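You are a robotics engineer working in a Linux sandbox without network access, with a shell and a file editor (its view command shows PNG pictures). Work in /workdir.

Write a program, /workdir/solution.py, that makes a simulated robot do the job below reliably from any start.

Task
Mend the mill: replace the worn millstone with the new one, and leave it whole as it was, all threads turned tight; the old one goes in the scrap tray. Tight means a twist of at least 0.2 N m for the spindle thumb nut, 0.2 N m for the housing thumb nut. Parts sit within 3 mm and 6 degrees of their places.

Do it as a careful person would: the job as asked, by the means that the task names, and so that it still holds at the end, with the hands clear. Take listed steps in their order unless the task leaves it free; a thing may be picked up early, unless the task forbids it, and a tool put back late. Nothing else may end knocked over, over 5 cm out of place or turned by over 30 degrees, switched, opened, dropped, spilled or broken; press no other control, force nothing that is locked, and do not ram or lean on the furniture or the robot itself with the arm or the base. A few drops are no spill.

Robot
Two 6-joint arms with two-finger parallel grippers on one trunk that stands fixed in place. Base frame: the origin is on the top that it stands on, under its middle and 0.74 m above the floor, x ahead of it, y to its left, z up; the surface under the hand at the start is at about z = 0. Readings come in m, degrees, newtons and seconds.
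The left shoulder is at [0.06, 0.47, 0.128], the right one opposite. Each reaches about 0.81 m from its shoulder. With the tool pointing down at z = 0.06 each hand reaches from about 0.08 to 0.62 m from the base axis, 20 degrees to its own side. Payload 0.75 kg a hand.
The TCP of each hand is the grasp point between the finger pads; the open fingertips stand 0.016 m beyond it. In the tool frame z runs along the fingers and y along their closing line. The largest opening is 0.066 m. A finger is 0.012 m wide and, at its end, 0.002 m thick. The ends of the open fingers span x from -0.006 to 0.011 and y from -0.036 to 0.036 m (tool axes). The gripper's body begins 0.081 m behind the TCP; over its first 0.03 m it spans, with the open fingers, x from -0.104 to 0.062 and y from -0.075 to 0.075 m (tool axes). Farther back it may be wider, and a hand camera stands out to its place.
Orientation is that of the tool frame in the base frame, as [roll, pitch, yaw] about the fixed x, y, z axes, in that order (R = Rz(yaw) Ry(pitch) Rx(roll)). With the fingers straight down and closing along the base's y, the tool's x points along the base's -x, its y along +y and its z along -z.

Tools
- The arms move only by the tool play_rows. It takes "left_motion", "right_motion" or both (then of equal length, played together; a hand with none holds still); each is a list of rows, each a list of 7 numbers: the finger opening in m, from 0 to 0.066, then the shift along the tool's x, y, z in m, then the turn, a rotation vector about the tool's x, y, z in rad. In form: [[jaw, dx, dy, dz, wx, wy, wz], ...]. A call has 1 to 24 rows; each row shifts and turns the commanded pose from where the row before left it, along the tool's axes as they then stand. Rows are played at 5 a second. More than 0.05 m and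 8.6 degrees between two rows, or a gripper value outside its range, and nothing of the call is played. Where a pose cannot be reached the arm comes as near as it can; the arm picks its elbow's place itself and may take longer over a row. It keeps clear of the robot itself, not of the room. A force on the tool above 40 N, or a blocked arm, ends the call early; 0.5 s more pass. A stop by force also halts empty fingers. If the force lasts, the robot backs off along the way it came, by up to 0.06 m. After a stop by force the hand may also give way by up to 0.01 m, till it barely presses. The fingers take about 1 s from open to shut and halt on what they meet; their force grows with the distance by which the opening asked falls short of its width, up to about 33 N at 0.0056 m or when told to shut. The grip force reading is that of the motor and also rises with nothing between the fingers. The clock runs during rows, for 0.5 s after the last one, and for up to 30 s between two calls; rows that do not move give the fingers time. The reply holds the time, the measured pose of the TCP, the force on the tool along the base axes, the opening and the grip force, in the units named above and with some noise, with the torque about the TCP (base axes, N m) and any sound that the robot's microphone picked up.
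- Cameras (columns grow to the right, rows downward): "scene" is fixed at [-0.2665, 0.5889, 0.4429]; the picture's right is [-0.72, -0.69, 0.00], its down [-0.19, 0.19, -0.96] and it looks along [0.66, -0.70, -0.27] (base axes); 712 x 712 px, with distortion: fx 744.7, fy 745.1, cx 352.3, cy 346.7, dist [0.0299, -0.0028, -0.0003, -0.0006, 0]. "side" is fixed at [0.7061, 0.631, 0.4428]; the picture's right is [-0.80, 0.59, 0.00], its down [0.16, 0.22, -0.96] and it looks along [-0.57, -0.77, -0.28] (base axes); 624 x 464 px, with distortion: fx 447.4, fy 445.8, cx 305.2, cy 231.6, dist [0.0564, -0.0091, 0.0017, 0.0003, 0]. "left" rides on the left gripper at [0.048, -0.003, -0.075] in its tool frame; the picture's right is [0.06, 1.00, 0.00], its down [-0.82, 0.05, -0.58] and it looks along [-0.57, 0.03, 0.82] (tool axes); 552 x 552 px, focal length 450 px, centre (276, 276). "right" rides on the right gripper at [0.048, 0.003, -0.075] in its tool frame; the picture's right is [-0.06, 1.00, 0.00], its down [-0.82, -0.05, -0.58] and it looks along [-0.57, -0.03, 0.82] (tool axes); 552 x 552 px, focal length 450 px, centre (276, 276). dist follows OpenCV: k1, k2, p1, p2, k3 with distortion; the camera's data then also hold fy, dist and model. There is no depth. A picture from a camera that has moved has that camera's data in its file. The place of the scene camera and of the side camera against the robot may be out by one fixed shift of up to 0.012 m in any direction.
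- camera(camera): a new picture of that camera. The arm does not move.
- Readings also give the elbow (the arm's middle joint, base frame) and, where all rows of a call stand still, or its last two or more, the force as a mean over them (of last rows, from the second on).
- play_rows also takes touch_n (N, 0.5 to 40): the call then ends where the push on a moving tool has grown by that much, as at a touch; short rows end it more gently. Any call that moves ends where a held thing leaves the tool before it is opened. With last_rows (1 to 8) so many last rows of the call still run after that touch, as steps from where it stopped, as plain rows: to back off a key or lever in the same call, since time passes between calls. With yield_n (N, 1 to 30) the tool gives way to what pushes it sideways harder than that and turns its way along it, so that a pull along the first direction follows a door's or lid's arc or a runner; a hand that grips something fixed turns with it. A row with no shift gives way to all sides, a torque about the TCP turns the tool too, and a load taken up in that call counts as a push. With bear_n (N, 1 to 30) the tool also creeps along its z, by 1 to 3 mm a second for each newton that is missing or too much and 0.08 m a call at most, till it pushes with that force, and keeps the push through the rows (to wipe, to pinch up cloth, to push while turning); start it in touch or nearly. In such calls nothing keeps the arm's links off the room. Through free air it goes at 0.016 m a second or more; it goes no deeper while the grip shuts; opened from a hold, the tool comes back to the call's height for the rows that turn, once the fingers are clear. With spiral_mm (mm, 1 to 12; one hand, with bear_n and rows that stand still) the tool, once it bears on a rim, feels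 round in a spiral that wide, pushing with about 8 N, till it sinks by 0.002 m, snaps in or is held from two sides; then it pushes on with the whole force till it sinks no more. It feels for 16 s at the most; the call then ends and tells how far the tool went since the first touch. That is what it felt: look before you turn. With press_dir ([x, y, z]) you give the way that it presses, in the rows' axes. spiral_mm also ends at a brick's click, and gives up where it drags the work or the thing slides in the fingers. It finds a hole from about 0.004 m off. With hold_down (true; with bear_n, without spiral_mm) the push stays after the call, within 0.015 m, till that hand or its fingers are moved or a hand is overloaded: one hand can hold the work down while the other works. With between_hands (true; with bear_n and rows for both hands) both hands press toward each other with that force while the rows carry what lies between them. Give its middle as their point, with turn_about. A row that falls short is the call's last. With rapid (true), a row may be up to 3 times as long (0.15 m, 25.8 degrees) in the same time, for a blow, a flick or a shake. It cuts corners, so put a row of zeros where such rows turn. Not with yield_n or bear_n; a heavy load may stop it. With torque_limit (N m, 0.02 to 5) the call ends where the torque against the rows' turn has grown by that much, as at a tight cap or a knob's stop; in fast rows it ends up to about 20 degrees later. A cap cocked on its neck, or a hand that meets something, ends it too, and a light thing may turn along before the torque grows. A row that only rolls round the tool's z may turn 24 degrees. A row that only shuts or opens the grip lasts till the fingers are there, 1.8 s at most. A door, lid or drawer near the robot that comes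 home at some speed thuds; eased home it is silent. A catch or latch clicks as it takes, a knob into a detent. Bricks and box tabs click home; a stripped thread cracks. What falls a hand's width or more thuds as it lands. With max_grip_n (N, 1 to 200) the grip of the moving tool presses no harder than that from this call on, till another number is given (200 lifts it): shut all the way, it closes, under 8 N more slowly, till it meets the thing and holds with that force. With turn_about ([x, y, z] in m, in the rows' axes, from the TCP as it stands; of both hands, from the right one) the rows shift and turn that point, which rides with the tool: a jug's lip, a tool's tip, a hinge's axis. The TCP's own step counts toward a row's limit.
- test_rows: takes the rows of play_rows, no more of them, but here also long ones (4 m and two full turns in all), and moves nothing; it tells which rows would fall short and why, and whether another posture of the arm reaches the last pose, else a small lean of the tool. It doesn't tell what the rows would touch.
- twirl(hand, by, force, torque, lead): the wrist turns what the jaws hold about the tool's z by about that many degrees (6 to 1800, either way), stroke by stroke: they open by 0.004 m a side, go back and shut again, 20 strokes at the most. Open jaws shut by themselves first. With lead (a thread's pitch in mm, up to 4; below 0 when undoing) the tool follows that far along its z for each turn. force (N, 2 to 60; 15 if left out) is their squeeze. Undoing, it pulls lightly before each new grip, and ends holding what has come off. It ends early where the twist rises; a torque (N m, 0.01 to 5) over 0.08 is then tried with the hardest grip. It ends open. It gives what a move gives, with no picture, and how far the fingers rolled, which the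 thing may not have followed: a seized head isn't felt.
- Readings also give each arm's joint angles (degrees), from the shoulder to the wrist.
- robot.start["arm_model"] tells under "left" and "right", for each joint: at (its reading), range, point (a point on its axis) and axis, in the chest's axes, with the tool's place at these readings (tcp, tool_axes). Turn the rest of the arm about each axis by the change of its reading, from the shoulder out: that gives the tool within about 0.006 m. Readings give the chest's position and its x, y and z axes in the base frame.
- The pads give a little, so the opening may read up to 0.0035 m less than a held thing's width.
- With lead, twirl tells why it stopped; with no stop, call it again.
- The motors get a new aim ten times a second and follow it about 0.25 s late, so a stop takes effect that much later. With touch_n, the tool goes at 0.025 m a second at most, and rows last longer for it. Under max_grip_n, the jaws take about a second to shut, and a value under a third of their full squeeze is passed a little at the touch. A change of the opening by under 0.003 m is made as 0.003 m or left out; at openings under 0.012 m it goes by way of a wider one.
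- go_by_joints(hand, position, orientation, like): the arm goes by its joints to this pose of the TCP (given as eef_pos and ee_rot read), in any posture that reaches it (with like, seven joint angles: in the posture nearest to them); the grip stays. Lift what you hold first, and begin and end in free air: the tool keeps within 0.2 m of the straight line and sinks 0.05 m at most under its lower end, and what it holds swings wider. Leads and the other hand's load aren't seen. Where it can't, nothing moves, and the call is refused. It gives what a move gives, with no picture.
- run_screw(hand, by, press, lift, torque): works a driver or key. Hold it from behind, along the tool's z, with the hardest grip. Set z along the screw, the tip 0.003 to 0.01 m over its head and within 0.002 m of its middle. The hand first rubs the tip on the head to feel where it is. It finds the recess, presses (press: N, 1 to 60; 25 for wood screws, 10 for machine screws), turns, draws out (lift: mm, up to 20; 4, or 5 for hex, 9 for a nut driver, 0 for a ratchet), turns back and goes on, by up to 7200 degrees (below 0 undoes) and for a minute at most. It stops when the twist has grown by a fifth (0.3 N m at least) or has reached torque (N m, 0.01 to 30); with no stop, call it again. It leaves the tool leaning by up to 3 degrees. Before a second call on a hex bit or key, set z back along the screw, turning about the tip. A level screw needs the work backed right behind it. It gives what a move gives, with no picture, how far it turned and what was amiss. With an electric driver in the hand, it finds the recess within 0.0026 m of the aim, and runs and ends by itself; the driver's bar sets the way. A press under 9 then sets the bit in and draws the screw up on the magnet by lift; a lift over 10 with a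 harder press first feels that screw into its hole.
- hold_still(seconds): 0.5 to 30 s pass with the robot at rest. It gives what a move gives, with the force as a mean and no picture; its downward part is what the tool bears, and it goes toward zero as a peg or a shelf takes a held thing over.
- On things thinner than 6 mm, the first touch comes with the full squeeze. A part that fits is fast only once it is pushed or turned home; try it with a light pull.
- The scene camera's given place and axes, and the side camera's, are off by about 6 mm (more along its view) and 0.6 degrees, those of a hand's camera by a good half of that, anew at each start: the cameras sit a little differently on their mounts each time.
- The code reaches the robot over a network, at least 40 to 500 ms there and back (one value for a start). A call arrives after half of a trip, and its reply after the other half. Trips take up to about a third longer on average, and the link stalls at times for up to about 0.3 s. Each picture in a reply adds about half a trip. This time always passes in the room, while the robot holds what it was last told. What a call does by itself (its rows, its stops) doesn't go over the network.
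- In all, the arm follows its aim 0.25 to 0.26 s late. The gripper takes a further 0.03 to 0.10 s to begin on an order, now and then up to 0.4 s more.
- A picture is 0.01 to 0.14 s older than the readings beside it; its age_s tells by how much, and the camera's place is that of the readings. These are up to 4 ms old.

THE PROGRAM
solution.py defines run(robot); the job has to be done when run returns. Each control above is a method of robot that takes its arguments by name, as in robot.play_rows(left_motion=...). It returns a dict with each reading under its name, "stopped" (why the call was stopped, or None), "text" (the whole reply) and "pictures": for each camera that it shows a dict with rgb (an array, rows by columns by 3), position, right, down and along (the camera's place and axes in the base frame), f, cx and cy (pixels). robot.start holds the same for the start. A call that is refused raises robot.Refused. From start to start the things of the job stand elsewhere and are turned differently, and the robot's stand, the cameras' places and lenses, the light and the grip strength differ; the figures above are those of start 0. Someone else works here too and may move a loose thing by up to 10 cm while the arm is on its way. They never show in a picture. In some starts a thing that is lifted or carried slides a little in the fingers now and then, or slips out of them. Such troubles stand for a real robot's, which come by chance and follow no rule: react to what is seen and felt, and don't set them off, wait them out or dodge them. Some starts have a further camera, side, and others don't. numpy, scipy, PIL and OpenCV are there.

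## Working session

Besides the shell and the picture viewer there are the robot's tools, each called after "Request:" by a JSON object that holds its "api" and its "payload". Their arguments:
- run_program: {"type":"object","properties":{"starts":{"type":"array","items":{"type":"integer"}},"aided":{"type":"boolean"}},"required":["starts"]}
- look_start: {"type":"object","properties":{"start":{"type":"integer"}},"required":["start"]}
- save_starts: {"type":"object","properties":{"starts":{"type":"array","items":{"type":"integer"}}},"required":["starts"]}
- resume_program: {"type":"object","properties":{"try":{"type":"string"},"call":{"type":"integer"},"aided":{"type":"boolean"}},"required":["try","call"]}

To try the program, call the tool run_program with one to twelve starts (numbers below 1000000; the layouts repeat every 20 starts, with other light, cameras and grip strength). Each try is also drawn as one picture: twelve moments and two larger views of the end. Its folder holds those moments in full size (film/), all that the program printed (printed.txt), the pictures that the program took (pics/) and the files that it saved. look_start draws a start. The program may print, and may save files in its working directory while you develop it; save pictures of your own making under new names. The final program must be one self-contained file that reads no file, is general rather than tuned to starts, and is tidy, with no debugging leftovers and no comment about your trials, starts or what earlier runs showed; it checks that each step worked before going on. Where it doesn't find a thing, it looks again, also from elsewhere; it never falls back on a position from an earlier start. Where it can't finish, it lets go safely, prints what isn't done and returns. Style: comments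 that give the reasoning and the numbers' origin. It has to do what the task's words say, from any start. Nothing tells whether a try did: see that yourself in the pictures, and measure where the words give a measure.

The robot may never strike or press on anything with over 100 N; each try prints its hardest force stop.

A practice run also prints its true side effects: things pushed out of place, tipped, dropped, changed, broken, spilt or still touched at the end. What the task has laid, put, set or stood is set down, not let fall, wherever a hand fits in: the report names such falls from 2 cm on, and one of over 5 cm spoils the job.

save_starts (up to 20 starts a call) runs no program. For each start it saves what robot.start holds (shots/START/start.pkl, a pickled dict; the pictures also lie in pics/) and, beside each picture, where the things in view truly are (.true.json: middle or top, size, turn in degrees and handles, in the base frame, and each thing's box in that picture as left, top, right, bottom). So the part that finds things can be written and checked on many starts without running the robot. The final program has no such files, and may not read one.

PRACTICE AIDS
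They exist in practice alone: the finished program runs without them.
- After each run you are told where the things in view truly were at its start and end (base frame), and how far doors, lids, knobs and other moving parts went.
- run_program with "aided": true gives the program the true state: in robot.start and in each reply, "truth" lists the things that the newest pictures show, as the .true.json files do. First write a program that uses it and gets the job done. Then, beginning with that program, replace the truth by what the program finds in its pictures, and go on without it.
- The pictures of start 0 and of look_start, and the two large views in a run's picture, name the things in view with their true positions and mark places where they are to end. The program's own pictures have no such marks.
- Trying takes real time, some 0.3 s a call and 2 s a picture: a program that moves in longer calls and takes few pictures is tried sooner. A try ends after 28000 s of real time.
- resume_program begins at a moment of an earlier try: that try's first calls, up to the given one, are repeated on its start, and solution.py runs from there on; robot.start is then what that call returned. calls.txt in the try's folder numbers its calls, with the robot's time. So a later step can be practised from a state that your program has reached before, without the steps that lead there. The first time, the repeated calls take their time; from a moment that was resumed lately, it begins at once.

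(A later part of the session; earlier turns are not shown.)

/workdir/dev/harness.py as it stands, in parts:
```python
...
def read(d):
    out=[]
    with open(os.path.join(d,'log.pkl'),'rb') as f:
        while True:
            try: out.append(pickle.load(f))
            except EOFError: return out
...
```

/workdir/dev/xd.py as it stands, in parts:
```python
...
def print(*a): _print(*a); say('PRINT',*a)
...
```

```bash
cd /workdir; cat dev/t23.out; for s in 81; do grep -n "STEP\|PRINT" runs/016_start$s/log.txt | cut -c1-140; done; n=$(grep -n "worn stone sticks" runs/016_start81/log.txt | head -1 | cut -d: -f1); sed -n "$((n-22)),$((n+22))p" runs/016_start81/log.txt | cut -c1-230
```

```text
1:[0 0s r8] STEP 0 survey []
32:[23 61s r133] STEP 1 take_off ['funnel']
53:[42 102s r199] STEP 2 take_off ['left housing nut']
82:[70 190s r383] PRINT Trouble: the left housing nut was dropped for practice.
117:[94 263s r505] STEP 3 take_off ['right housing nut']
151:[126 360s r700] STEP 4 take_off ['housing']
172:[145 402s r768] STEP 5 take_off ['spindle nut']
208:[178 497s r969] STEP 6 scrap ['worn stone']
222:[190 527s r1014] PRINT Trouble: the worn stone sticks.
243:[210 572s r1068] PRINT Trouble: the mill cannot be found.
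262:[228 614s r1117] PRINT Trouble: the mill cannot be found.
281:[246 654s r1167] PRINT Trouble: the mill cannot be found.
300:[264 696s r1219] PRINT Trouble: the mill cannot be found.
319:[282 738s r1271] PRINT Trouble: the mill cannot be found.
338:[300 780s r1323] PRINT Trouble: the mill cannot be found.
357:[318 823s r1378] PRINT Trouble: the mill cannot be found.
358:[318 823s r1378] STEP 99 stand_back []
360:[319 828s r1382] PRINT Not done: put the worn stone in the scrap tray; put on the new stone; put on the spindle nut; put on the housing;
[173 488s r943] go l [ 11. 309.  60.] err [-0.3 -0.1  0.1 -0.1 -0.1  0.1] F [1.3, 0.5, 2.1] 0.0252   
[174 492s r950] play_rows {'touch_n': 12} | stopped in row 13 (left hand): the force on the tool changed by as much as was asked; the commanded pose now lies on the row's line, as far along as the tool got
[174 492s r950] go l [ 11. 309.  29.] err [ 0.8 -0.2  4.4  0.2  0.  -0. ] F [1.1, 1.4, 3.7] 0.0252 T  stopped in row 13 (left hand): the force on the tool changed
[175 494s r955] go l [ 11. 309.  29.] err [ 0.7 -0.3  4.3 -0.1 -0.2  0. ] F [-4.7, 0.6, 18.1] 0.0252 L  
[176 495s r961] grip l 0.042300000000000004 0.0412 0.1 [-2.8 -6.9 -0.8 -0.5  0.3 -0.4]
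[177 497s r967] go l [  9. 303.  77.] err [-0.7  0.2 -0.8 -0.1  0.4  0.1] F [-0.6, -0.4, -5.4] 0.0421   
[178 497s r968] look l False 0.0 0 [ 0.  0.  0.  0.  0. -0.]
[178 497s r969] sight spindle nut [  9.8 309.3  17.4] -121.9 tilt 0 share 0.86 [([0.326, 0.373, 0.023], -67.0, 0)]
[178 497s r969] STEP 6 scrap ['worn stone']
[178 497s r971] choose worn stone True ('right', 0, 26, 26)
[179 503s r976] go l [-29. 377. 220.] err [-2.9  0.3  0.6  0.3 -0.1 -0.3] F [-1.5, -0.6, -5.2] 0.0421   
[180 508s r981] go r [-14. -28. 183.] err [ 3.5 -0.1  1.3  0.   0.1 -0.2] F [-4.9, -9.9, -2.7] 0.0659   
[181 508s r982] look r True 0.97 319 [ 0.2 -0.2 -0.  -0.   0.1  0.2]
[182 510s r984] go r [ -8. -17. 156.] err [ 1.5  1.   2.1  0.3 -0.4 -0. ] F [0.3, -1.5, 3.8] 0.0659   
[183 510s r985] look r True 0.97 358 [-0.2 -0.3 -0.  -0.  -0.1  0. ]
[184 512s r987] go r [ -7. -15. 152.] err [-0.5  0.3 -1.  -0.3 -0.  -0.1] F [-2.3, -5.0, 0.3] 0.0659   
[185 516s r991] go r [ -2.  -3. 125.] err [-1.1  2.1  1.9  0.5 -0.1  0.3] F [-5.5, -8.5, -0.7] 0.0659 T  
[186 518s r994] grip r 0 0.0552 32.4 [ 1.7 -0.  -0.2 -0.1  0.  -0.1]
[187 519s r998] go r [ -1.  -1. 134.] err [-0.8  0.2 -2.5 -0.2  0.3  0.4] F [-0.7, -2.0, -5.3] 0.0552 L vs seat [-0.9  0.9  4.3] 
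[188 523s r1003] go r [ -1.  -1. 167.] err [ 0.3  0.4 -7.2 -0.5  0.3  0.2] F [0.9, 0.9, -5.4] 0.0552 L vs seat [ 0.1  1.  32.5] 
[189 526s r1011] go r [ -1.  -1. 127.] err [ 1.8  2.7 23.4  2.4 -1.4 -0. ] F [-2.8, -6.0, 16.1] 0.0549 L vs seat [ 2.4  4.5 23.3] 
[190 527s r1014] grip r 0.066 0.0659 0.1 [ -0.4  -0.5 -22.   -2.    1.1   0. ]
[190 527s r1014] PRINT Trouble: the worn stone sticks.
[191 528s r1015] grip r 0.066 0.0659 0.0 [0. 0. 0. 0. 0. 0.]
[192 530s r1017] go r [ -8. -17. 168.] err [ 1.   0.3 -2.7 -0.2  0.  -0. ] F [6.9, 12.3, 0.5] 0.0659   
[193 536s r1023] go r [ -38. -506.  220.] err [-1.4  0.9 -1.   0.  -0.3  0.5] F [2.6, 1.2, -0.6] 0.0659   
[194 539s r1026] go l [-73. 112. 260.] err [ 2.3 -0.1 -0.3  0.2 -0.3  0.3] F [-2.5, 5.9, -3.9] 0.0659   
[195 539s r1027] look l True 0.54 135 [-0.2 -0.7  0.2 -0.  -0.   0.1]
[196 543s r1030] go l [-30. 377. 260.] err [-0.8 -0.8 -2.9 -0.1  0.7 -0.1] F [-4.5, -0.6, -5.3] 0.0659   
[197 547s r1035] go r [ -65. -115.  260.] err [ 3.2 -0.7  1.1  0.6  0.  -0.1] F [-3.2, -7.7, -3.6] 0.0659   
[198 547s r1036] look r False 0.48 118 [ 0.   0.1  0.   0.  -0.  -0. ]
[199 551s r1038] go r [ -89. -266.  329.] err [ 1.7 -0.5  1.1  0.1 -0.2  0. ] F [0.8, 2.5, -1.3] 0.0659   
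[200 551s r1040] search_mill False 0.94 [329.4  65.3   0.3] [0.48 0.54 0.54 0.54 0.54 0.49]
[201 554s r1043] go r [-129. -166.  329.] err [-0.7  0.  -3.2 -0.5  0.6 -0. ] F [-3.1, -9.0, -7.4] 0.0659   
[202 554s r1045] search_mill False 0.94 [329.4  65.3   0.3] [0.49 0.51 0.5  0.52 0.5  0.19]
[203 558s r1049] go r [-129. -316.  329.] err [ 0.3 -0.5  1.2  0.  -0.2 -0.1] F [2.6, 5.0, 3.8] 0.0659   
[204 558s r1051] search_mill False 0.94 [329.4  65.3   0.3] [0.19 0.52 0.52 0.28 0.52 0.41]
[205 563s r1055] go r [ -29. -366.  329.] err [ 1.   1.5 -1.8  0.3  0.1 -0.1] F [-3.6, -4.3, -5.7] 0.0659   
[206 563s r1056] search_mill False 0.94 [329.4  65.3   0.3] [0.41 0.78 0.78 0.4  0.76 0.32]
[207 568s r1060] go r [-109. -446.  329.] err [-2.7 -1.   1.  -0.3 -0.2  0.1] F [2.6, 2.7, 4.1] 0.0659   
[208 568s r1062] search_mill False 0.94 [329.4  65.3   0.3] [0.32 0.34 0.35 0.29 0.49 0.51]
[209 572s r1066] go r [-179. -316.  329.] err [ 0.7  1.6 -1.3 -0.2  0.2  0.2] F [-1.3, -3.8, -5.4] 0.0659   
[210 572s r1068] search_mill False 0.94 [329.4  65.3   0.3] [0.51 0.65 0.64 0.65 0.64 0.64]
[210 572s r1068] PRINT Trouble: the mill cannot be found.
[211 577s r1072] go r [ -38. -506.  328.] err [ 1.7 -0.6  0.3 -0.  -0.1 -0.3] F [-4.7, -0.4, -6.2] 0.0659   
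```

```bash
cd /workdir; s=74; grep -n "STEP\|PRINT" runs/016_start$s/log.txt | cut -c1-110 | tail -16; n=$(grep -n "fingers met something" runs/016_start$s/log.txt | head -1 | cut -d: -f1); sed -n "$((n-14)),$((n+24))p" runs/016_start$s/log.txt | cut -c1-250
```

```text
228:[190 510s r1020] STEP 6 scrap ['worn stone']
249:[207 546s r1079] STEP 7 put_on ['new stone']
286:[238 599s r1165] STEP 8 put_on ['spindle nut']
355:[299 730s r1463] STEP 9 put_on ['housing']
401:[337 801s r1611] STEP 10 put_on ['right housing nut']
503:[429 980s r2068] STEP 11 put_on ['left housing nut']
539:[455 1028s r2136] PRINT Trouble: the fingers met something at the left housing nut.
554:[471 1042s r2155] PRINT Trouble: the mill cannot be found.
569:[486 1054s r2172] PRINT Trouble: the mill cannot be found.
584:[501 1067s r2189] PRINT Trouble: the mill cannot be found.
599:[516 1079s r2206] PRINT Trouble: the mill cannot be found.
614:[531 1092s r2226] PRINT Trouble: the mill cannot be found.
629:[546 1104s r2243] PRINT Trouble: the mill cannot be found.
644:[561 1116s r2260] PRINT Trouble: the mill cannot be found.
645:[561 1116s r2260] STEP 99 stand_back []
647:[562 1118s r2261] PRINT Not done: put on the left housing nut; put on the funnel
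[446 1016s r2119] go l [-69. 380.  61.] err [13.2 11.4  6.2  1.1 -2.5  1.5] F [8.5, 4.9, -0.6] 0.0426   stopped in row 6 (left hand): the force on the tool passed i
[447 1017s r2121] roll l 0 -> -120.1 [-52.9 374.4  66.1] F [10.8, -22.3, -13.2] M 2.78 0.0426 0.0 
[448 1017s r2122] look l False 0.0 0 [-0.  0. -0.  0.  0.  0.]
[448 1017s r2123] sight left housing nut [-36.4 392.2  27.5] 74.0 tilt 88 share 0.73 [([0.288, 0.461, 0.027], 110.0, 90), ([0.315, -0.011, 0.115], -132.0, 0)]
[448 1017s r2123] choose left housing nut True None
[448 1017s r2123] choose left housing nut False ('left', 24, 13, 75)
[450 1022s r2127] go l [ -9. 403.  97.] err [-51.1  -8.8 -28.3  12.  -58.6  14.1] F [-0.8, -2.3, -4.2] 0.0566   
[451 1022s r2128] look l False 0.0 0 [-0. -0. -0. -0.  0.  0.]
[451 1022s r2129] sight left housing nut [-36.6 393.2  28.6] 73.3 tilt 89 share 0.77 [([0.288, 0.461, 0.027], 110.0, 90), ([0.315, -0.011, 0.115], -132.0, 0)]
[452 1025s r2131] go l [-14. 401.  68.] err [-42.1 -13.4   4.4   9.  -64.2  15.1] F [0.8, -1.8, 7.7] 0.0426   
[453 1025s r2132] look l False 0.0 0 [-0. -0. -0. -0.  0.  0.]
[453 1025s r2133] sight left housing nut [-36.5 392.9  28.9] 73.9 tilt 89 share 0.79 [([0.288, 0.461, 0.027], 110.0, 90), ([0.315, -0.011, 0.115], -132.0, 0)]
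[454 1027s r2135] go l [-15. 401.  63.] err [-40.9 -13.1   9.3   9.4 -64.3  14.6] F [2.2, -1.3, 7.9] 0.0426   
[455 1028s r2136] go l [-22. 398.  37.] err [-34.8 -10.8  35.6   9.4 -64.3  14.6] F [1.7, -1.1, 8.3] 0.0426 T  
[455 1028s r2136] PRINT Trouble: the fingers met something at the left housing nut.
[457 1031s r2139] go l [-75. 106. 260.] err [  17.7  279.1 -186.8  -26.8  -22.1   83.1] F [0.6, -4.0, -1.2] 0.0656   
[458 1031s r2140] look l False 0.0 0 [-0. -0. -0. -0.  0.  0.]
[459 1032s r2141] go l [-88. 135. 330.] err [  32.   251.2 -255.9  -33.4  -46.6   83.4] F [-2.7, -2.0, 6.9] 0.0656   
[460 1032s r2142] search_mill False 0.98 [328.7  66.    0.4] [0. 0. 0.]
[461 1034s r2143] go l [-129.   35.  329.] err [  73.2  350.7 -255.7  -39.8  -43.8   95. ] F [-3.0, -1.3, 7.4] 0.0656   
[462 1034s r2144] search_mill False 0.98 [328.7  66.    0.4] [0. 0. 0.]
[464 1037s r2147] go l [-127.  185.  329.] err [  63.9  201.8 -243.5  -48.6  -35.9  110.1] F [-1.7, 4.4, -2.3] 0.0656   
[465 1037s r2148] search_mill False 0.98 [328.7  66.    0.4] [0. 0. 0.]
[466 1039s r2149] go l [-27. 234. 330.] err [ -32.6  151.1 -245.5  -33.1  -46.2   76.5] F [0.1, 1.8, 4.5] 0.0656   
[467 1039s r2150] search_mill False 0.98 [328.7  66.    0.4] [0. 0. 0.]
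[468 1040s r2152] go l [-106.  315.  330.] err [  46.4   70.2 -245.5   -6.3  -52.4   23.4] F [-0.2, 2.2, 4.1] 0.0656   
[469 1040s r2153] search_mill False 0.98 [328.7  66.    0.4] [0. 0. 0.]
[470 1042s r2154] go l [-177.  186.  329.] err [ 118.   199.4 -245.2  -40.3  -42.9   90.4] F [0.0, 2.3, 4.7] 0.0656   
[471 1042s r2155] search_mill False 0.98 [328.7  66.    0.4] [0. 0. 0.]
[471 1042s r2155] PRINT Trouble: the mill cannot be found.
[472 1044s r2156] go l [-75. 106. 260.] err [  15.4  277.9 -177.1  -28.2  -21.1   79.6] F [-1.9, 0.6, 5.2] 0.0656   
[473 1044s r2157] look l False 0.0 0 [-0. -0. -0. -0.  0.  0.]
[474 1045s r2158] go l [-88. 135. 330.] err [  28.6  249.2 -246.7  -35.2  -45.    79.7] F [-2.8, -0.4, 6.0] 0.0656   
[475 1045s r2159] search_mill False 0.98 [328.7  66.    0.4] [0. 0. 0.]
[476 1047s r2160] go l [-129.   35.  329.] err [  69.7  348.8 -246.5  -41.3  -42.    91.5] F [-2.2, -0.9, 5.2] 0.0656   
[477 1047s r2161] search_mill False 0.98 [328.7  66.    0.4] [0. 0. 0.]
[479 1050s r2164] go l [-127.  185.  329.] err [  62.3  201.  -237.6  -49.3  -34.2  106.5] F [-1.9, -0.7, -4.3] 0.0656   
[480 1050s r2165] search_mill False 0.98 [328.7  66.    0.4] [0. 0. 0.]
[481 1051s r2166] go l [-27. 234. 330.] err [ -34.   149.1 -238.8  -34.5  -45.1   72.7] F [-0.2, -3.8, 1.5] 0.0656   
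```

```bash
cd /workdir; cat dev/show.py; grep -n "def lift" -A16 dev/src_v4/f_job.py
```

```text
"usage: show.py run scale cols [call numbers]"
from lib import *
import harness
harness.G.update(globals())
def frames(d):
    L=harness.read(d); out=[]; pic=None
    for n,tag,o in L:
        if tag=='camera': h=o[0]['camera']; pic=(n,h,o[1]['pictures'][h],o[1].get('truth'))
        if tag=='bench' and pic: out.append((*pic,o)); pic=None
    return out
def overlay(n,h,pic,truth,st,scale=2):
    B=harness.loads(st); a=B.arms[h=="right"]; v=View(pic); W=inv(a.pose@a.camera)
    v.world=W; v.fingers=[(p,inv(a.camera)) for p in fingers(a.opening)]; items=[(B.mill(),W,B.around(v,mill=False))]
    for t in B.things:
        if not t.seated and t.pose is not None: items.append((t.pieces,W@t.place,B.around(v,t)))
    im=draw(v,items,scale); cv2.putText(im,f'{n} {h}',(8,44),0,1.5,(255,255,0),3); return im
if __name__=='__main__':
    d=glob.glob('/workdir/runs/'+sys.argv[1]+'*')[0]; want=[int(x) for x in sys.argv[4:]]
    mont([overlay(*f) for f in frames(d) if not want or f[0] in want],'/workdir/dev/m.png',int(sys.argv[3]),float(sys.argv[2]))
121:    def lift(self, arm, length):
122-        """Draws the held thing straight up, off a stud of this length. The first short pull
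123-        shows whether it is free: a long one would lift the whole mill."""
124-        start = arm.pose
125-        for height in (0.007, length + 0.008):
126-            arm.go(raised(start, height), step=0.004, loaded=True)
127-            if (arm.pose - start)[2, 3] < height - 0.0062:
128-                thing = arm.held
129-                arm.go(start, step=0.004, loaded=True)
130-                self.let_go(arm)
131-                thing.seated = norm((thing.pose - thing.seat)[:3, 3]) < thing.entry
132-                raise Trouble(f'the {thing.name} sticks')
133-
134-    def let_go(self, arm):
135-        thing = arm.held
136-        thing.leave(frame(thing.place[:3, 3]) @ spin(heading(thing.place)))
137-        arm.grip(thing.opening)
```

```bash
cd /workdir; s=74; n=$(grep -n "STEP 11" runs/016_start$s/log.txt | head -1 | cut -d: -f1); sed -n "$((n)),$((n+24))p" runs/016_start$s/log.txt | cut -c1-250; grep -n "^44[5-9]\|^45[0-9]\|^46[0-2]" runs/016_start74/calls.txt | cut -c1-260 | head -20
```

```text
[429 980s r2068] STEP 11 put_on ['left housing nut']
[429 980s r2068] choose left housing nut True None
[429 980s r2068] choose left housing nut False ('left', 73, 43, 135)
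[430 986s r2073] go r [ -24. -509.  220.] err [ 0.5  1.2 -0.3 -0.3 -0.1  0.7] F [4.5, 2.7, 1.3] 0.0423   
[431 990s r2077] go l [-29. 442.  76.] err [ 1.5 -1.9 -2.5  0.2  0.3 -0. ] F [0.7, 0.9, 3.2] 0.0565   
[432 990s r2077] look l False 0.0 0 [-0.2 -0.2  0.  -0.   0.  -0. ]
[432 990s r2078] sight left housing nut [-41.3 400.8  35.6] -175.8 tilt 178 share 0.95 [([0.273, 0.462, 0.024], 136.0, 180), ([0.315, -0.011, 0.115], -132.0, 0)]
[433 992s r2079] go l [-32. 427.  53.] err [-0.8 -0.4 -0.2  0.3  0.5 -0. ] F [0.8, 2.2, 2.7] 0.0425   
[434 992s r2080] look l False 0.0 0 [-0. -0.  0. -0.  0. -0.]
[434 992s r2080] sight left housing nut [-41.6 400.6  34.5] 159.5 tilt 178 share 0.86 [([0.273, 0.462, 0.024], 136.0, 180), ([0.315, -0.011, 0.115], -132.0, 0)]
[435 994s r2082] go l [-34. 423.  48.] err [ 0.1 -0.8 -0.5  0.3  0.2  0.1] F [2.1, 1.4, 2.6] 0.0425   
[436 997s r2085] go l [-40. 406.  31.] err [-0.5 -0.5  1.  -0.4  0.2 -0. ] F [1.1, 1.5, 3.3] 0.0425 T  
[437 998s r2088] grip l 0 0.0256 33.0 [ 0.1 -0.8 -0.8 -0.2  0.   0.1]
[438 1000s r2091] go l [-40. 405.  38.] err [-1.3 -0.5  1.8 -0.3  0.  -0.3] F [-0.4, -1.6, -5.9] 0.0256 L  
[439 1002s r2093] go l [-40. 405.  44.] err [ 0.  -0.6  2.  -0.4 -0.1 -0.4] F [-1.7, -1.0, -5.2] 0.0256 L  
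[440 1002s r2095] look l False 0.0 0 [-0. -0.  0. -0.  0. -0.] left housing nut 0.68 [0.5 0.  0.1 0.2 0.  0.2] at [-41.8 398.9  49. ] tilt [ 0.2 -2.2] [([0.273, 0.461, 0.039], 136.0, 179), ([0.315, -0.011, 0.115], -132.0, 0)]
[441 1007s r2103] go l [-38. 391.  77.] err [ 1.4  1.1  1.2 -0.2 -0.2  0.3] F [2.9, -0.2, 3.5] 0.0256   
[442 1007s r2104] look l False 0.0 0 [-0.  0. -0. -0.  0.  0.] left housing nut 0.61 [-0.2 -0.1  0.4 -0.2  0.2 -0.1] at [-38.2 391.1  72.2] tilt [53.3 20.4] [([0.286, 0.46, 0.072], 114.0, 83), ([0.315, -0.011, 0.115], -132.0, 0)]
[443 1010s r2107] go l [-38. 391.  60.] err [ 0.6 -0.8  0.3 -0.1 -0.1  0. ] F [0.5, -0.4, 4.0] 0.0257   
[444 1013s r2112] go l [-38. 391.  29.] err [ 3.3  0.2  3.7  0.  -0.8 -0.2] F [-0.1, -0.7, 7.8] 0.0256 T  
[445 1014s r2116] grip l 0.042300000000000004 0.0426 0.1 [-1.2  1.3 -0.5  0.2  0.2  0.6]
[446 1016s r2119] play_rows {} | stops so far: 1, the hardest at 55 N / stopped in row 6 (left hand): the force on the tool passed its limit at 55 N (the readings are from after the stop) (hand on the robot's body); the commanded pose is now the meas
[446 1016s r2119] go l [-69. 380.  61.] err [13.2 11.4  6.2  1.1 -2.5  1.5] F [8.5, 4.9, -0.6] 0.0426   stopped in row 6 (left hand): the force on the tool passed i
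[447 1017s r2121] roll l 0 -> -120.1 [-52.9 374.4  66.1] F [10.8, -22.3, -13.2] M 2.78 0.0426 0.0 
[448 1017s r2122] look l False 0.0 0 [-0.  0. -0.  0.  0.  0.]
445:445 1014.3 s play_rows
446:446 1016.2 s play_rows
447:447 1017.4 s play_rows
448:448 1017.7 s camera
449:449 1020.8 s play_rows
450:450 1022.2 s play_rows
451:451 1022.5 s camera
452:452 1024.6 s play_rows
453:453 1024.9 s camera
454:454 1027.0 s play_rows
455:455 1028.0 s play_rows
456:456 1029.7 s play_rows
457:457 1030.7 s play_rows
458:458 1031.0 s camera
459:459 1032.3 s play_rows
460:460 1032.6 s camera
461:461 1033.8 s play_rows
462:462 1034.2 s camera
```

```bash
cd /workdir; cat dev/harness.py | head -70
```

```text
"""Development only: logs calls, saves and restores the program's state."""
import pickle,io,time,numpy as np,os
G={}
def _mk(name): return object.__new__(G[name])
class P(pickle.Pickler):
    def persistent_id(s,o): return 'robot' if isinstance(o,Rob) else None
    def reducer_override(s,o):
        n=type(o).__name__
        if n in G and G[n] is type(o) and not isinstance(o,(type,Exception)) and n in('Arm','Chain','Thing','Piece','Bench','Job'):
            return _mk,(n,),dict(o.__dict__)
        return NotImplemented
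class U(pickle.Unpickler):
    def persistent_load(s,p): return s.robot
def dumps(o):
    b=io.BytesIO(); P(b).dump(o); return b.getvalue()
def loads(b,robot=None):
    u=U(io.BytesIO(b)); u.robot=robot; return u.load()
class Rob:
    def __init__(s,robot,g,n=0):
        G.update(g); s.r=robot; s.start=robot.start; s.Refused=robot.Refused; s.n=n; s.f=open('log.pkl','wb'); s.t=open('log.txt','w'); s.truth=robot.start.get('truth'); s.time=robot.start.get('time_s',0); s.t0=time.time()
        s.put('start',{k:v for k,v in robot.start.items()})
    def put(s,tag,o): pickle.dump((s.n,tag,o),s.f); s.f.flush()
    def say(s,*a):
        with np.printoptions(linewidth=220,suppress=True,precision=2): print(f'[{s.n} {s.time:.0f}s r{time.time()-s.t0:.0f}]',*a,file=s.t,flush=True)
    def __getattr__(s,name):
        f=getattr(s.r,name)
        def call(**kw):
            s.n+=1
            r=f(**kw)
            s.time=r.get('time_s',s.time); s.truth=r.get('truth',s.truth)
            s.put(name,(kw,r))
            if name not in('play_rows','camera') or r.get('stopped') or any(w in r.get('text','').lower() for w in('sound','hear','thud','crack','click')):
                skip=('left_','right_','chest','time_s','left j','right j','truth')
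                s.say(name,{k:v for k,v in kw.items() if 'motion' not in k},'|',' / '.join(l for l in r['text'].split('\n') if not l.startswith(skip))[:700])
            return r
        return call
    def snap(s,tag,o):
        open(f'snap_{s.n:04d}_{tag}.pkl','wb').write(dumps(o)); s.say('SNAP',tag)
    def state(s,tag,o): s.put(tag,dumps(o))
def read(d):
    out=[]
    with open(os.path.join(d,'log.pkl'),'rb') as f:
        while True:
            try: out.append(pickle.load(f))
            except EOFError: return out
def load(run,n,R):
    import glob
    d=glob.glob('/workdir/runs/'+run+'*')[0]
    st=[o for k,tag,o in read(d) if tag=='bench' and k==n]
    B=loads(st[-1] if st else open(glob.glob(d+f'/snap_{n:04d}_*')[0],'rb').read(),R)
    R.n=n
    return B
```

```bash
cd /workdir/dev; cat > t40.py <<'E'
import sys,glob,harness
d=glob.glob('/workdir/runs/'+sys.argv[1]+'*')[0]; want=[int(x) for x in sys.argv[2:]]
for n,tag,o in harness.read(d):
    if n in want and tag=='play_rows':
        r=o[1]; h='left' if 'left_motion' in o[0] else 'right'
        skip=('left_','right_','chest','time_s','left j','right j','truth')
        print(n,len(o[0][h+'_motion']),r[h+'_eef_pos'],r[h+'_joint angles'],r[h+'_elbow'],'|',' / '.join(l for l in r['text'].split('\n') if not l.startswith(skip))[:600])
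E
python3 t40.py 016_start74 441 444 446 447 449 450 452 454 455 456 457 459 461; python3 - <<'E'
import harness,glob
s=harness.read('/workdir/runs/016_start74')[0][2]
print(s['arm_model']['left'])
E
```

```text
441 22 [0.29, 0.459, 0.0845] [39.9, -32.0, 0.0, 165.6, -75.2, 46.1, 120.3] [-0.0231, 0.539, 0.4141] | 
444 13 [0.294, 0.4529, 0.0406] [40.2, -14.0, 0.0, 170.0, -101.3, 44.7, 154.2] [0.049, 0.479, 0.434] | 
446 6 [0.2724, 0.4564, 0.0752] [52.3, -28.9, 0.0, 169.9, -77.6, 55.0, 135.6] [0.003, 0.5431, 0.4199] | stops so far: 1, the hardest at 55 N / stopped in row 6 (left hand): the force on the tool passed its limit at 55 N (the readings are from after the stop) (hand on the robot's body); the commanded pose is now the measured one
447 6 [0.2752, 0.4395, 0.0741] [53.9, -28.2, 0.0, 168.9, -78.0, 52.9, 120.1] [0.007, 0.5419, 0.4212] | left hand out of reach, approached as far as the arm can: row 2 (row 2: the arm would meet the robot's body; short by 0.001 m and 23.0 degrees) / stops so far: 1, the hardest at 55 N
449 24 [0.2727, 0.4575, 0.075] [49.2, -32.7, 0.0, 171.3, -79.6, 51.1, 145.9] [-0.0129, 0.555, 0.4128] | left hand out of reach, approached as far as the arm can: row 5 (row 5: the arm would meet the robot's body; short by 0.001 m and 7.0 degrees) / stops so far: 1, the hardest at 55 N
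450 3 [0.2661, 0.4623, 0.0732] [39.8, -41.5, 0.0, 170.6, -69.3, 42.4, 127.8] [-0.0591, 0.5692, 0.3921] | stops so far: 1, the hardest at 55 N
452 15 [0.2703, 0.4552, 0.0783] [42.9, -42.1, 0.0, 172.6, -77.6, 42.6, 138.3] [-0.0552, 0.5771, 0.3909] | left hand out of reach, approached as far as the arm can: row 1 (row 1: the arm would meet the robot's body; short by 0.003 m and 3.0 degrees) / stops so far: 1, the hardest at 55 N
454 17 [0.2705, 0.4551, 0.0785] [42.9, -42.1, 0.0, 172.6, -77.7, 42.7, 138.4] [-0.0552, 0.5771, 0.3909] | left hand out of reach, approached as far as the arm can: row 1 (row 1: the arm would meet the robot's body; short by 0.009 m and 8.0 degrees) / stops so far: 1, the hardest at 55 N
455 23 [0.2705, 0.4551, 0.0785] [42.9, -42.1, 0.0, 172.6, -77.7, 42.7, 138.4] [-0.0552, 0.5771, 0.3909] | left hand out of reach, approached as far as the arm can: row 1 (row 1: the arm would meet the robot's body; short by 0.01 m and 8.0 degrees) / stops so far: 1, the hardest at 55 N
456 24 [0.2705, 0.4549, 0.0786] [43.0, -42.1, 0.0, 172.6, -77.7, 42.7, 138.3] [-0.0552, 0.5771, 0.3909] | left hand out of reach, approached as far as the arm can: row 1 (row 1: the arm would meet the robot's body; short by 0.008 m and 8.0 degrees) / stops so far: 1, the hardest at 55 N
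457 1 [0.2698, 0.4529, 0.0788] [42.7, -43.0, 0.0, 172.6, -76.9, 41.8, 136.1] [-0.0589, 0.5788, 0.3882] | stops so far: 1, the hardest at 55 N
459 21 [0.2709, 0.4536, 0.0793] [41.9, -42.9, 0.0, 172.6, -77.7, 41.2, 136.8] [-0.0598, 0.577, 0.3881] | left hand out of reach, approached as far as the arm can: row 1 (row 1: the arm would meet the robot's body; short by 0.028 m and 7.0 degrees) / stops so far: 1, the hardest at 55 N
461 23 [0.2709, 0.4536, 0.0793] [41.9, -42.9, 0.0, 172.6, -77.7, 41.2, 136.8] [-0.0598, 0.577, 0.3881] | left hand out of reach, approached as far as the arm can: row 1 (row 1: the arm would meet the robot's body; short by 0.04 m and 8.0 degrees) / stops so far: 1, the hardest at 55 N
{'at': [49.29, 9.97, 0.01, 48.31, -0.03, 122.95, 49.09], 'range': [[-175.0, 175.0], [-104.0, 70.0], [0.0, 0.0], [2.0, 178.0], [-175.0, 175.0], [-105.0, 126.0], [-175.0, 175.0]], 'point': [[0.06, 0.47, -0.048], [0.06, 0.47, 0.0], [0.06, 0.47, 0.0], [0.1321, 0.3862, 0.2852], [0.2431, 0.2572, 0.3903], [0.2986, 0.1927, 0.4429], [0.2971, 0.1945, 0.3382]], 'axis': [[0.0, 0.0, -1.0], [0.758, 0.6522, 0.0], [0.0, 0.0, 0.0], [0.758, 0.6522, 0.0], [-0.5548, 0.6448, -0.5257], [0.7578, 0.6525, 0.0005], [0.0136, -0.0166, 0.9998]], 'slides': [False, False, False, False, False, False, False], 'tcp': [0.2959, 0.196, 0.2432], 'tool_axes': [[-0.9999, 0.0022, 0.0129], [0.0025, 0.9999, 0.0166], [-0.0128, 0.0166, -0.9998]]}
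```

View /workdir/runs/016_start74/film.png

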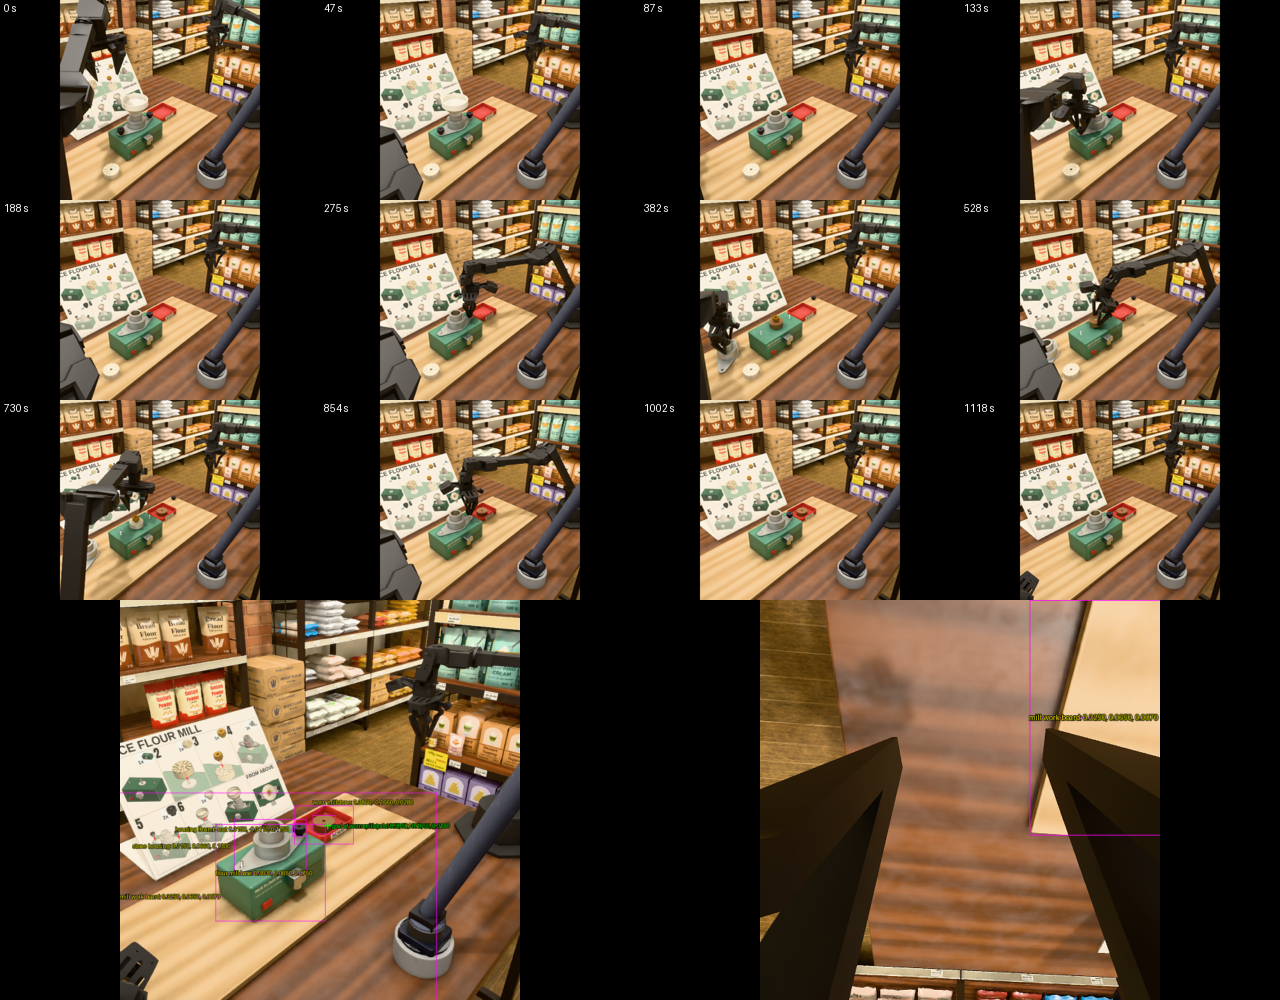

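```bash
cd /workdir; grep -l "robot's body" runs/*/log.txt; cd dev; cat > t41.py <<'E'
import sys,glob,harness,re
for d in sorted(glob.glob('/workdir/runs/01[1-6]_*')):
    try: L=harness.read(d)
    except Exception as e: continue
    first=[];mx=0
    for n,tag,o in L:
        if tag=='play_rows':
            r=o[1]; h='left' if 'left_motion' in o[0] else 'right'
            if 'out of reach' in r['text'] or "robot's body" in r['text']:
                first.append((n,h,r[h+'_joint angles'],r[h+'_eef_pos'],re.findall(r'\(row[^)]*\)|\(hand on[^)]*\)',r['text'])[:1]))
            elif not first: mx=max(mx,r[h+'_joint angles'][3])
    print(d[-13:],mx,len(first),first[:1])
E
python3 t41.py 2>&1 | cut -c1-260
```

```text
runs/016_start74/log.txt
s/011_start40 154.4 0 []
s/011_start41 142.3 0 []
s/011_start43 110.4 0 []
s/011_start44 136.1 0 []
s/011_start45 136.6 0 []
s/011_start46 155.0 0 []
s/011_start47 139.2 0 []
s/011_start48 138.6 0 []
s/011_start50 136.1 0 []
s/011_start51 142.8 0 []
s/011_start52 155.0 0 []
s/011_start53 138.2 0 []
s/012_start54 142.7 0 []
s/012_start55 139.7 0 []
s/012_start56 140.4 0 []
s/012_start57 142.7 0 []
s/012_start58 154.5 0 []
s/012_start59 144.0 0 []
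s/012_start60 142.6 0 []
s/012_start61 155.0 0 []
s/012_start62 142.9 0 []
s/012_start63 140.5 0 []
s/012_start64 137.0 0 []
s/012_start65 156.3 0 []
/014_start100 154.4 0 []
/014_start101 143.0 0 []
/014_start106 155.3 0 []
/014_start108 144.8 0 []
/014_start109 143.1 0 []
/014_start110 139.7 0 []
s/014_start66 143.1 0 []
s/014_start67 145.2 0 []
s/014_start68 145.1 0 []
s/014_start69 143.9 0 []
s/014_start70 139.4 0 []
s/014_start71 154.0 0 []
s/015_start72 143.3 0 []
s/015_start73 124.1 2 [(152, 'right', [34.9, -66.7, 0.0, 125.1, 1.9, 119.7, 26.0], [0.0651, -0.4594, 0.2591], ["(row 10: the arm can't take that pose from this posture; short by 0.006 m and 1.0 degrees)"])]
s/016_start74 170.0 56 [(446, 'left', [52.3, -28.9, 0.0, 169.9, -77.6, 55.0, 135.6], [0.2724, 0.4564, 0.0752], ["(hand on the robot's body)"])]
s/016_start75 146.7 54 [(660, 'left', [15.5, -3.5, 0.0, 141.4, -29.2, -1.9, 26.7], [0.4255, 0.3651, 0.064], ["(row 2: the arm can't take that pose from this posture; short by 0.007 m and 6.0 degrees)"])]
s/016_start76 140.7 4 [(347, 'right', [0.4, 25.9, 0.0, 74.6, 13.6, 125.4, 11.7], [0.3969, -0.4295, 0.1825], ['(row 14: joint 5 at its end (1 is at the shoulder)'])]
s/016_start77 143.2 358 [(438, 'right', [20.9, 0.9, 0.0, 133.2, -18.6, 1.5, 19.8], [0.4525, -0.322, 0.0758], ["(row 21: the arm can't take that pose from this posture; short by 0.001 m and 3.0 degrees)"])]
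s/016_start78 142.5 0 []
s/016_start79 170.2 1 [(299, 'left', [26.8, -33.1, 0.0, 167.4, -9.7, 10.8, 8.3], [0.255, 0.3787, 0.0393], ["(row 1: the arm would meet the robot's body; short by 0.004 m and 0.0 degrees)"])]
s/016_start80 170.3 16 [(274, 'left', [70.9, -16.3, 0.0, 170.3, -94.6, 41.7, 150.3], [0.2442, 0.3437, 0.0338], ["(row 1: the arm would meet the robot's body; short by 0.007 m and 0.0 degrees)"])]
s/016_start81 134.7 0 []
s/016_start82 143.6 4 [(386, 'right', [4.0, 26.4, 0.0, 66.2, 12.8, 125.4, 20.0], [0.4205, -0.4089, 0.2029], ['(row 17: joint 5 at its end (1 is at the shoulder)'])]
s/016_start83 138.5 0 []
s/016_start84 139.2 0 []
s/016_start85 129.8 0 []
```

```bash
cd /workdir; s=75; n=$(grep -n "STEP 11" runs/016_start$s/log.txt | head -1 | cut -d: -f1); sed -n "$((n)),$((n+44))p" runs/016_start$s/log.txt | cut -c1-200 | grep -v "look l False 0.0"; cd dev; python3 t40.py 016_start75 $(seq 657 680) | cut -c1-260
```

```text
[641 1170s r2664] STEP 11 put_on ['left housing nut']
[641 1170s r2664] choose left housing nut True None
[641 1170s r2664] choose left housing nut False ('left', 41, 43, 135)
[642 1174s r2668] go r [ -23. -411.  220.] err [ 0.7  0.7 -0.4  0.  -0.2  0.6] F [4.9, 2.1, 2.7] 0.0424   
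[643 1177s r2671] go l [ 82. 412.  76.] err [-5.9 -1.1 -8.9  0.3  1.6 -0.5] F [-9.2, 0.4, 0.4] 0.056   
[644 1177s r2672] sight left housing nut [ 42.4 395.8  35.2] -29.6 tilt 178 share 0.89 [([0.356, 0.36, 0.024], 162.0, 180), ([0.315, -0.111, 0.115], 176.0, 0)]
[645 1178s r2673] go l [ 68. 405.  52.] err [ 0.   0.3 -3.9  0.   0.4  0.2] F [1.5, 0.5, 2.9] 0.042   
[646 1178s r2675] sight left housing nut [ 42.5 395.9  35. ] -23.0 tilt 177 share 0.75 [([0.356, 0.36, 0.024], 162.0, 180), ([0.315, -0.111, 0.115], 176.0, 0)]
[647 1181s r2677] go l [ 65. 404.  48.] err [-1.4  0.5 -1.6  0.1  0.4  0.1] F [8.1, 0.7, -2.5] 0.042   
[648 1184s r2680] go l [ 48. 398.  31.] err [-0.3 -0.5 -1.9  0.2  0.5  0. ] F [8.6, -0.3, -4.0] 0.042 T  
[649 1185s r2682] grip l 0 0.0256 32.6 [-0.5 -0.4 -0.5 -0.1 -0.4 -0.1]
[650 1186s r2685] go l [ 47. 397.  35.] err [-1.5 -0.6 -2.8  0.2  0.7  0.1] F [-0.2, 1.6, -5.0] 0.0256 L  
[651 1188s r2687] go l [ 47. 397.  41.] err [-1.2 -0.7 -2.2  0.2  0.6  0.2] F [0.9, -0.3, -5.0] 0.0256 L  
[653 1193s r2695] go l [135. 388.  77.] err [ 1.9 -3.3  2.6 -0.1 -0.5 -0.3] F [1.0, -2.0, 3.5] 0.0256   
[655 1195s r2698] go l [135. 388.  60.] err [ 0.4 -1.9  1.1 -0.4 -0.2  0.5] F [1.0, -0.7, 4.0] 0.0256   
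[656 1198s r2704] go l [135. 388.  29.] err [ 1.1 -0.3  4.   0.2 -0.7 -0.5] F [-2.3, 1.3, 9.5] 0.0256 T  
[657 1199s r2708] grip l 0.042300000000000004 0.0424 0.1 [ 0.2  0.5  0.  -0.  -0.1  0.3]
[658 1201s r2710] go l [103. 399.  62.] err [ 0.9  0.4  1.7 -0.1 -0.1 -0.2] F [6.3, -3.1, -5.3] 0.0424   
[659 1201s r2712] sight left housing nut [133.2 387.2  27.1] -15.0 tilt 88 share 0.76 [([0.458, 0.349, 0.027], 71.0, 90), ([0.315, -0.111, 0.115], 176.0, 0)]
[659 1201s r2712] choose left housing nut True None
[659 1201s r2712] choose left housing nut False ('left', -3, 28, 60)
[660 1203s r2714] go l [177. 372.  90.] err [-67.8  26.6 -25.  -22.5 -68.3   1.6] F [-1.3, 3.0, -4.1] 0.0564   
[661 1203s r2716] sight left housing nut [132.9 386.8  27.2] -14.9 tilt 89 share 0.77 [([0.458, 0.349, 0.027], 71.0, 90), ([0.315, -0.111, 0.115], 176.0, 0)]
[662 1205s r2718] go l [164. 376.  63.] err [-55.6  23.8   2.8 -22.2 -69.    1.7] F [1.9, 1.7, -3.1] 0.0424   
[663 1205s r2720] sight left housing nut [133.1 387.3  27.2] -15.5 tilt 89 share 0.77 [([0.458, 0.349, 0.027], 71.0, 90), ([0.315, -0.111, 0.115], 176.0, 0)]
[664 1211s r2724] go l [162. 377.  58.] err [-79.8  -3.7  14.2 -18.1 -31.   -8. ] F [-7.1, 3.4, -0.9] 0.0424   
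[666 1218s r2731] go l [150. 381.  34.] err [-146.4   43.3  145.5  -22.9    3.6  -13.1] F [-7.8, 1.5, -2.3] 0.0424 T  
[666 1218s r2731] PRINT Trouble: the fingers met something at the left housing nut.
[667 1219s r2733] go l [-59. 114. 260.] err [ 62.7 310.1 -80.   19.5  44.7  17.7] F [7.5, -2.5, 1.3] 0.066   
[669 1220s r2734] go l [-75. 235. 330.] err [  78.4  191.4 -149.8   -0.3   30.6   16.5] F [8.1, -1.4, 0.7] 0.066   
[670 1220s r2735] search_mill False 0.94 [312.7 -36.3   0. ] [0. 0. 0.]
[671 1223s r2738] go l [-115.  135.  330.] err [ 63.8 153.8 -69.9  -4.6  21.9  15.8] F [-6.3, 5.4, -4.6] 0.066   
[672 1223s r2741] search_mill True 0.94 [314.8 -38.9   0.4] [0.73 0.73 0.73 0.4  0.4  0.71]
[673 1228s r2745] go l [-59. 114. 260.] err [ 23.8  76.2 -28.4  -5.   10.1   9.7] F [-3.3, 6.1, -4.2] 0.066   
[674 1228s r2746] look l True 0.65 154 [-1.  -0.6 -0.2  0.  -0.2  0.3]
[675 1231s r2749] go l [-31. 478. 231.] err [-24.1  34.5 -34.1  -4.6   5.2   4.5] F [-5.8, -1.9, -3.5] 0.066   
[676 1235s r2752] go r [ -66. -112.  260.] err [ 2.8 -0.2  0.8  0.  -0.  -0.1] F [-3.4, -5.2, -4.6] 0.066   
657 1 [0.4524, 0.3548, 0.0319] [15.7, 8.1, 0.0, 140.9, -4.0, -19.3, 2.0] [0.157, 0.443, 0.417] | 
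658 6 [0.4202, 0.3658, 0.0622] [15.0, -3.2, 0.0, 146.7, -9.0, -14.0, 6.4] [0.1009, 0.4591, 0.431] | 
660 15 [0.4255, 0.3651, 0.064] [15.5, -3.5, 0.0, 141.4, -29.2, -1.9, 26.7] [0.1002, 0.4588, 0.4308] | left hand out of reach, approached as far as the arm can: row 2 (row 2: the arm can't take that pose from this posture; short by 0.007 m and 6.0 degrees)
662 20 [0.4247, 0.3663, 0.0648] [15.5, -3.8, 0.0, 141.4, -32.0, -1.3, 29.6] [0.0979, 0.4588, 0.4309] | left hand out of reach, approached as far as the arm can: row 1 (row 1: the arm can't take that pose from this posture; short by 0.03 m and 7.0 degrees)
664 17 [0.4006, 0.3376, 0.0728] [18.4, 4.7, 0.0, 115.7, -173.6, -53.5, 164.6] [0.14, 0.4429, 0.422] | 
665 24 [0.3185, 0.388, 0.1829] [10.1, 1.8, 0.0, 101.5, -169.5, -104.4, 149.9] [0.1281, 0.4579, 0.426] | left hand out of reach, approached as far as the arm can: row 5 (row 5: joint 5 at its end (1 is at the shoulder); short by 0.015 m and 4.0 degrees)
666 12 [0.3215, 0.3892, 0.1794] [10.1, 3.0, 0.0, 101.0, -169.9, -104.5, 149.9] [0.134, 0.4571, 0.425] | left hand out of reach, approached as far as the arm can: row 2 (row 2: joint 5 at its end (1 is at the shoulder); short by 0.003 m and 2.0 degrees)
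667 17 [0.3215, 0.3892, 0.1794] [10.1, 3.0, 0.0, 101.0, -169.9, -104.5, 149.3] [0.134, 0.4571, 0.425] | left hand out of reach, approached as far as the arm can: row 1 (row 1: joint 5 at its end (1 is at the shoulder); short by 0.039 m and 5.0 degrees)
669 13 [0.3211, 0.3914, 0.1797] [9.6, 2.9, 0.0, 101.1, -169.8, -104.6, 149.1] [0.1329, 0.458, 0.4251] | left hand out of reach, approached as far as the arm can: row 1 (row 1: joint 5 at its end (1 is at the shoulder); short by 0.04 m and 7.0 degrees)
671 15 [0.2669, 0.2531, 0.2604] [34.2, -4.4, 0.0, 91.9, -161.0, -104.8, 162.7] [0.0901, 0.4502, 0.432] | left hand out of reach, approached as far as the arm can: row 11 (row 11: joint 5 at its end (1 is at the shoulder); short by 0.011 m and 1.0 degrees)
673 9 [0.2837, 0.153, 0.2325] [48.3, -8.4, 0.0, 102.2, -166.1, -65.5, 172.6] [0.07, 0.4588, 0.4339] | 
675 13 [0.266, 0.4749, 0.1975] [-5.9, -25.1, 0.0, 120.7, -175.3, -90.2, 169.9] [-0.0131, 0.4621, 0.4251] | 
676 13 [0.2537, -0.1467, 0.2596] [60.5, -11.4, 0.0, 99.6, -2.9, 68.8, -1.3] [0.0592, -0.4711, 0.434] | 
678 12 [0.2918, -0.4477, 0.2575] [7.7, -23.3, 0.0, 107.6, -2.6, 96.2, -1.2] [-0.004, -0.479, 0.4269] | 
679 12 [0.2309, 0.3889, 0.209] [19.4, -29.0, 0.0, 121.4, -174.4, -92.9, 174.8] [-0.028, 0.5011, 0.4189] | left hand out of reach, approached as far as the arm can: row 5 (row 5: joint 4, 6 at its end (1 is at the shoulder); short by 0.029 m and 6.0 degrees)
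```

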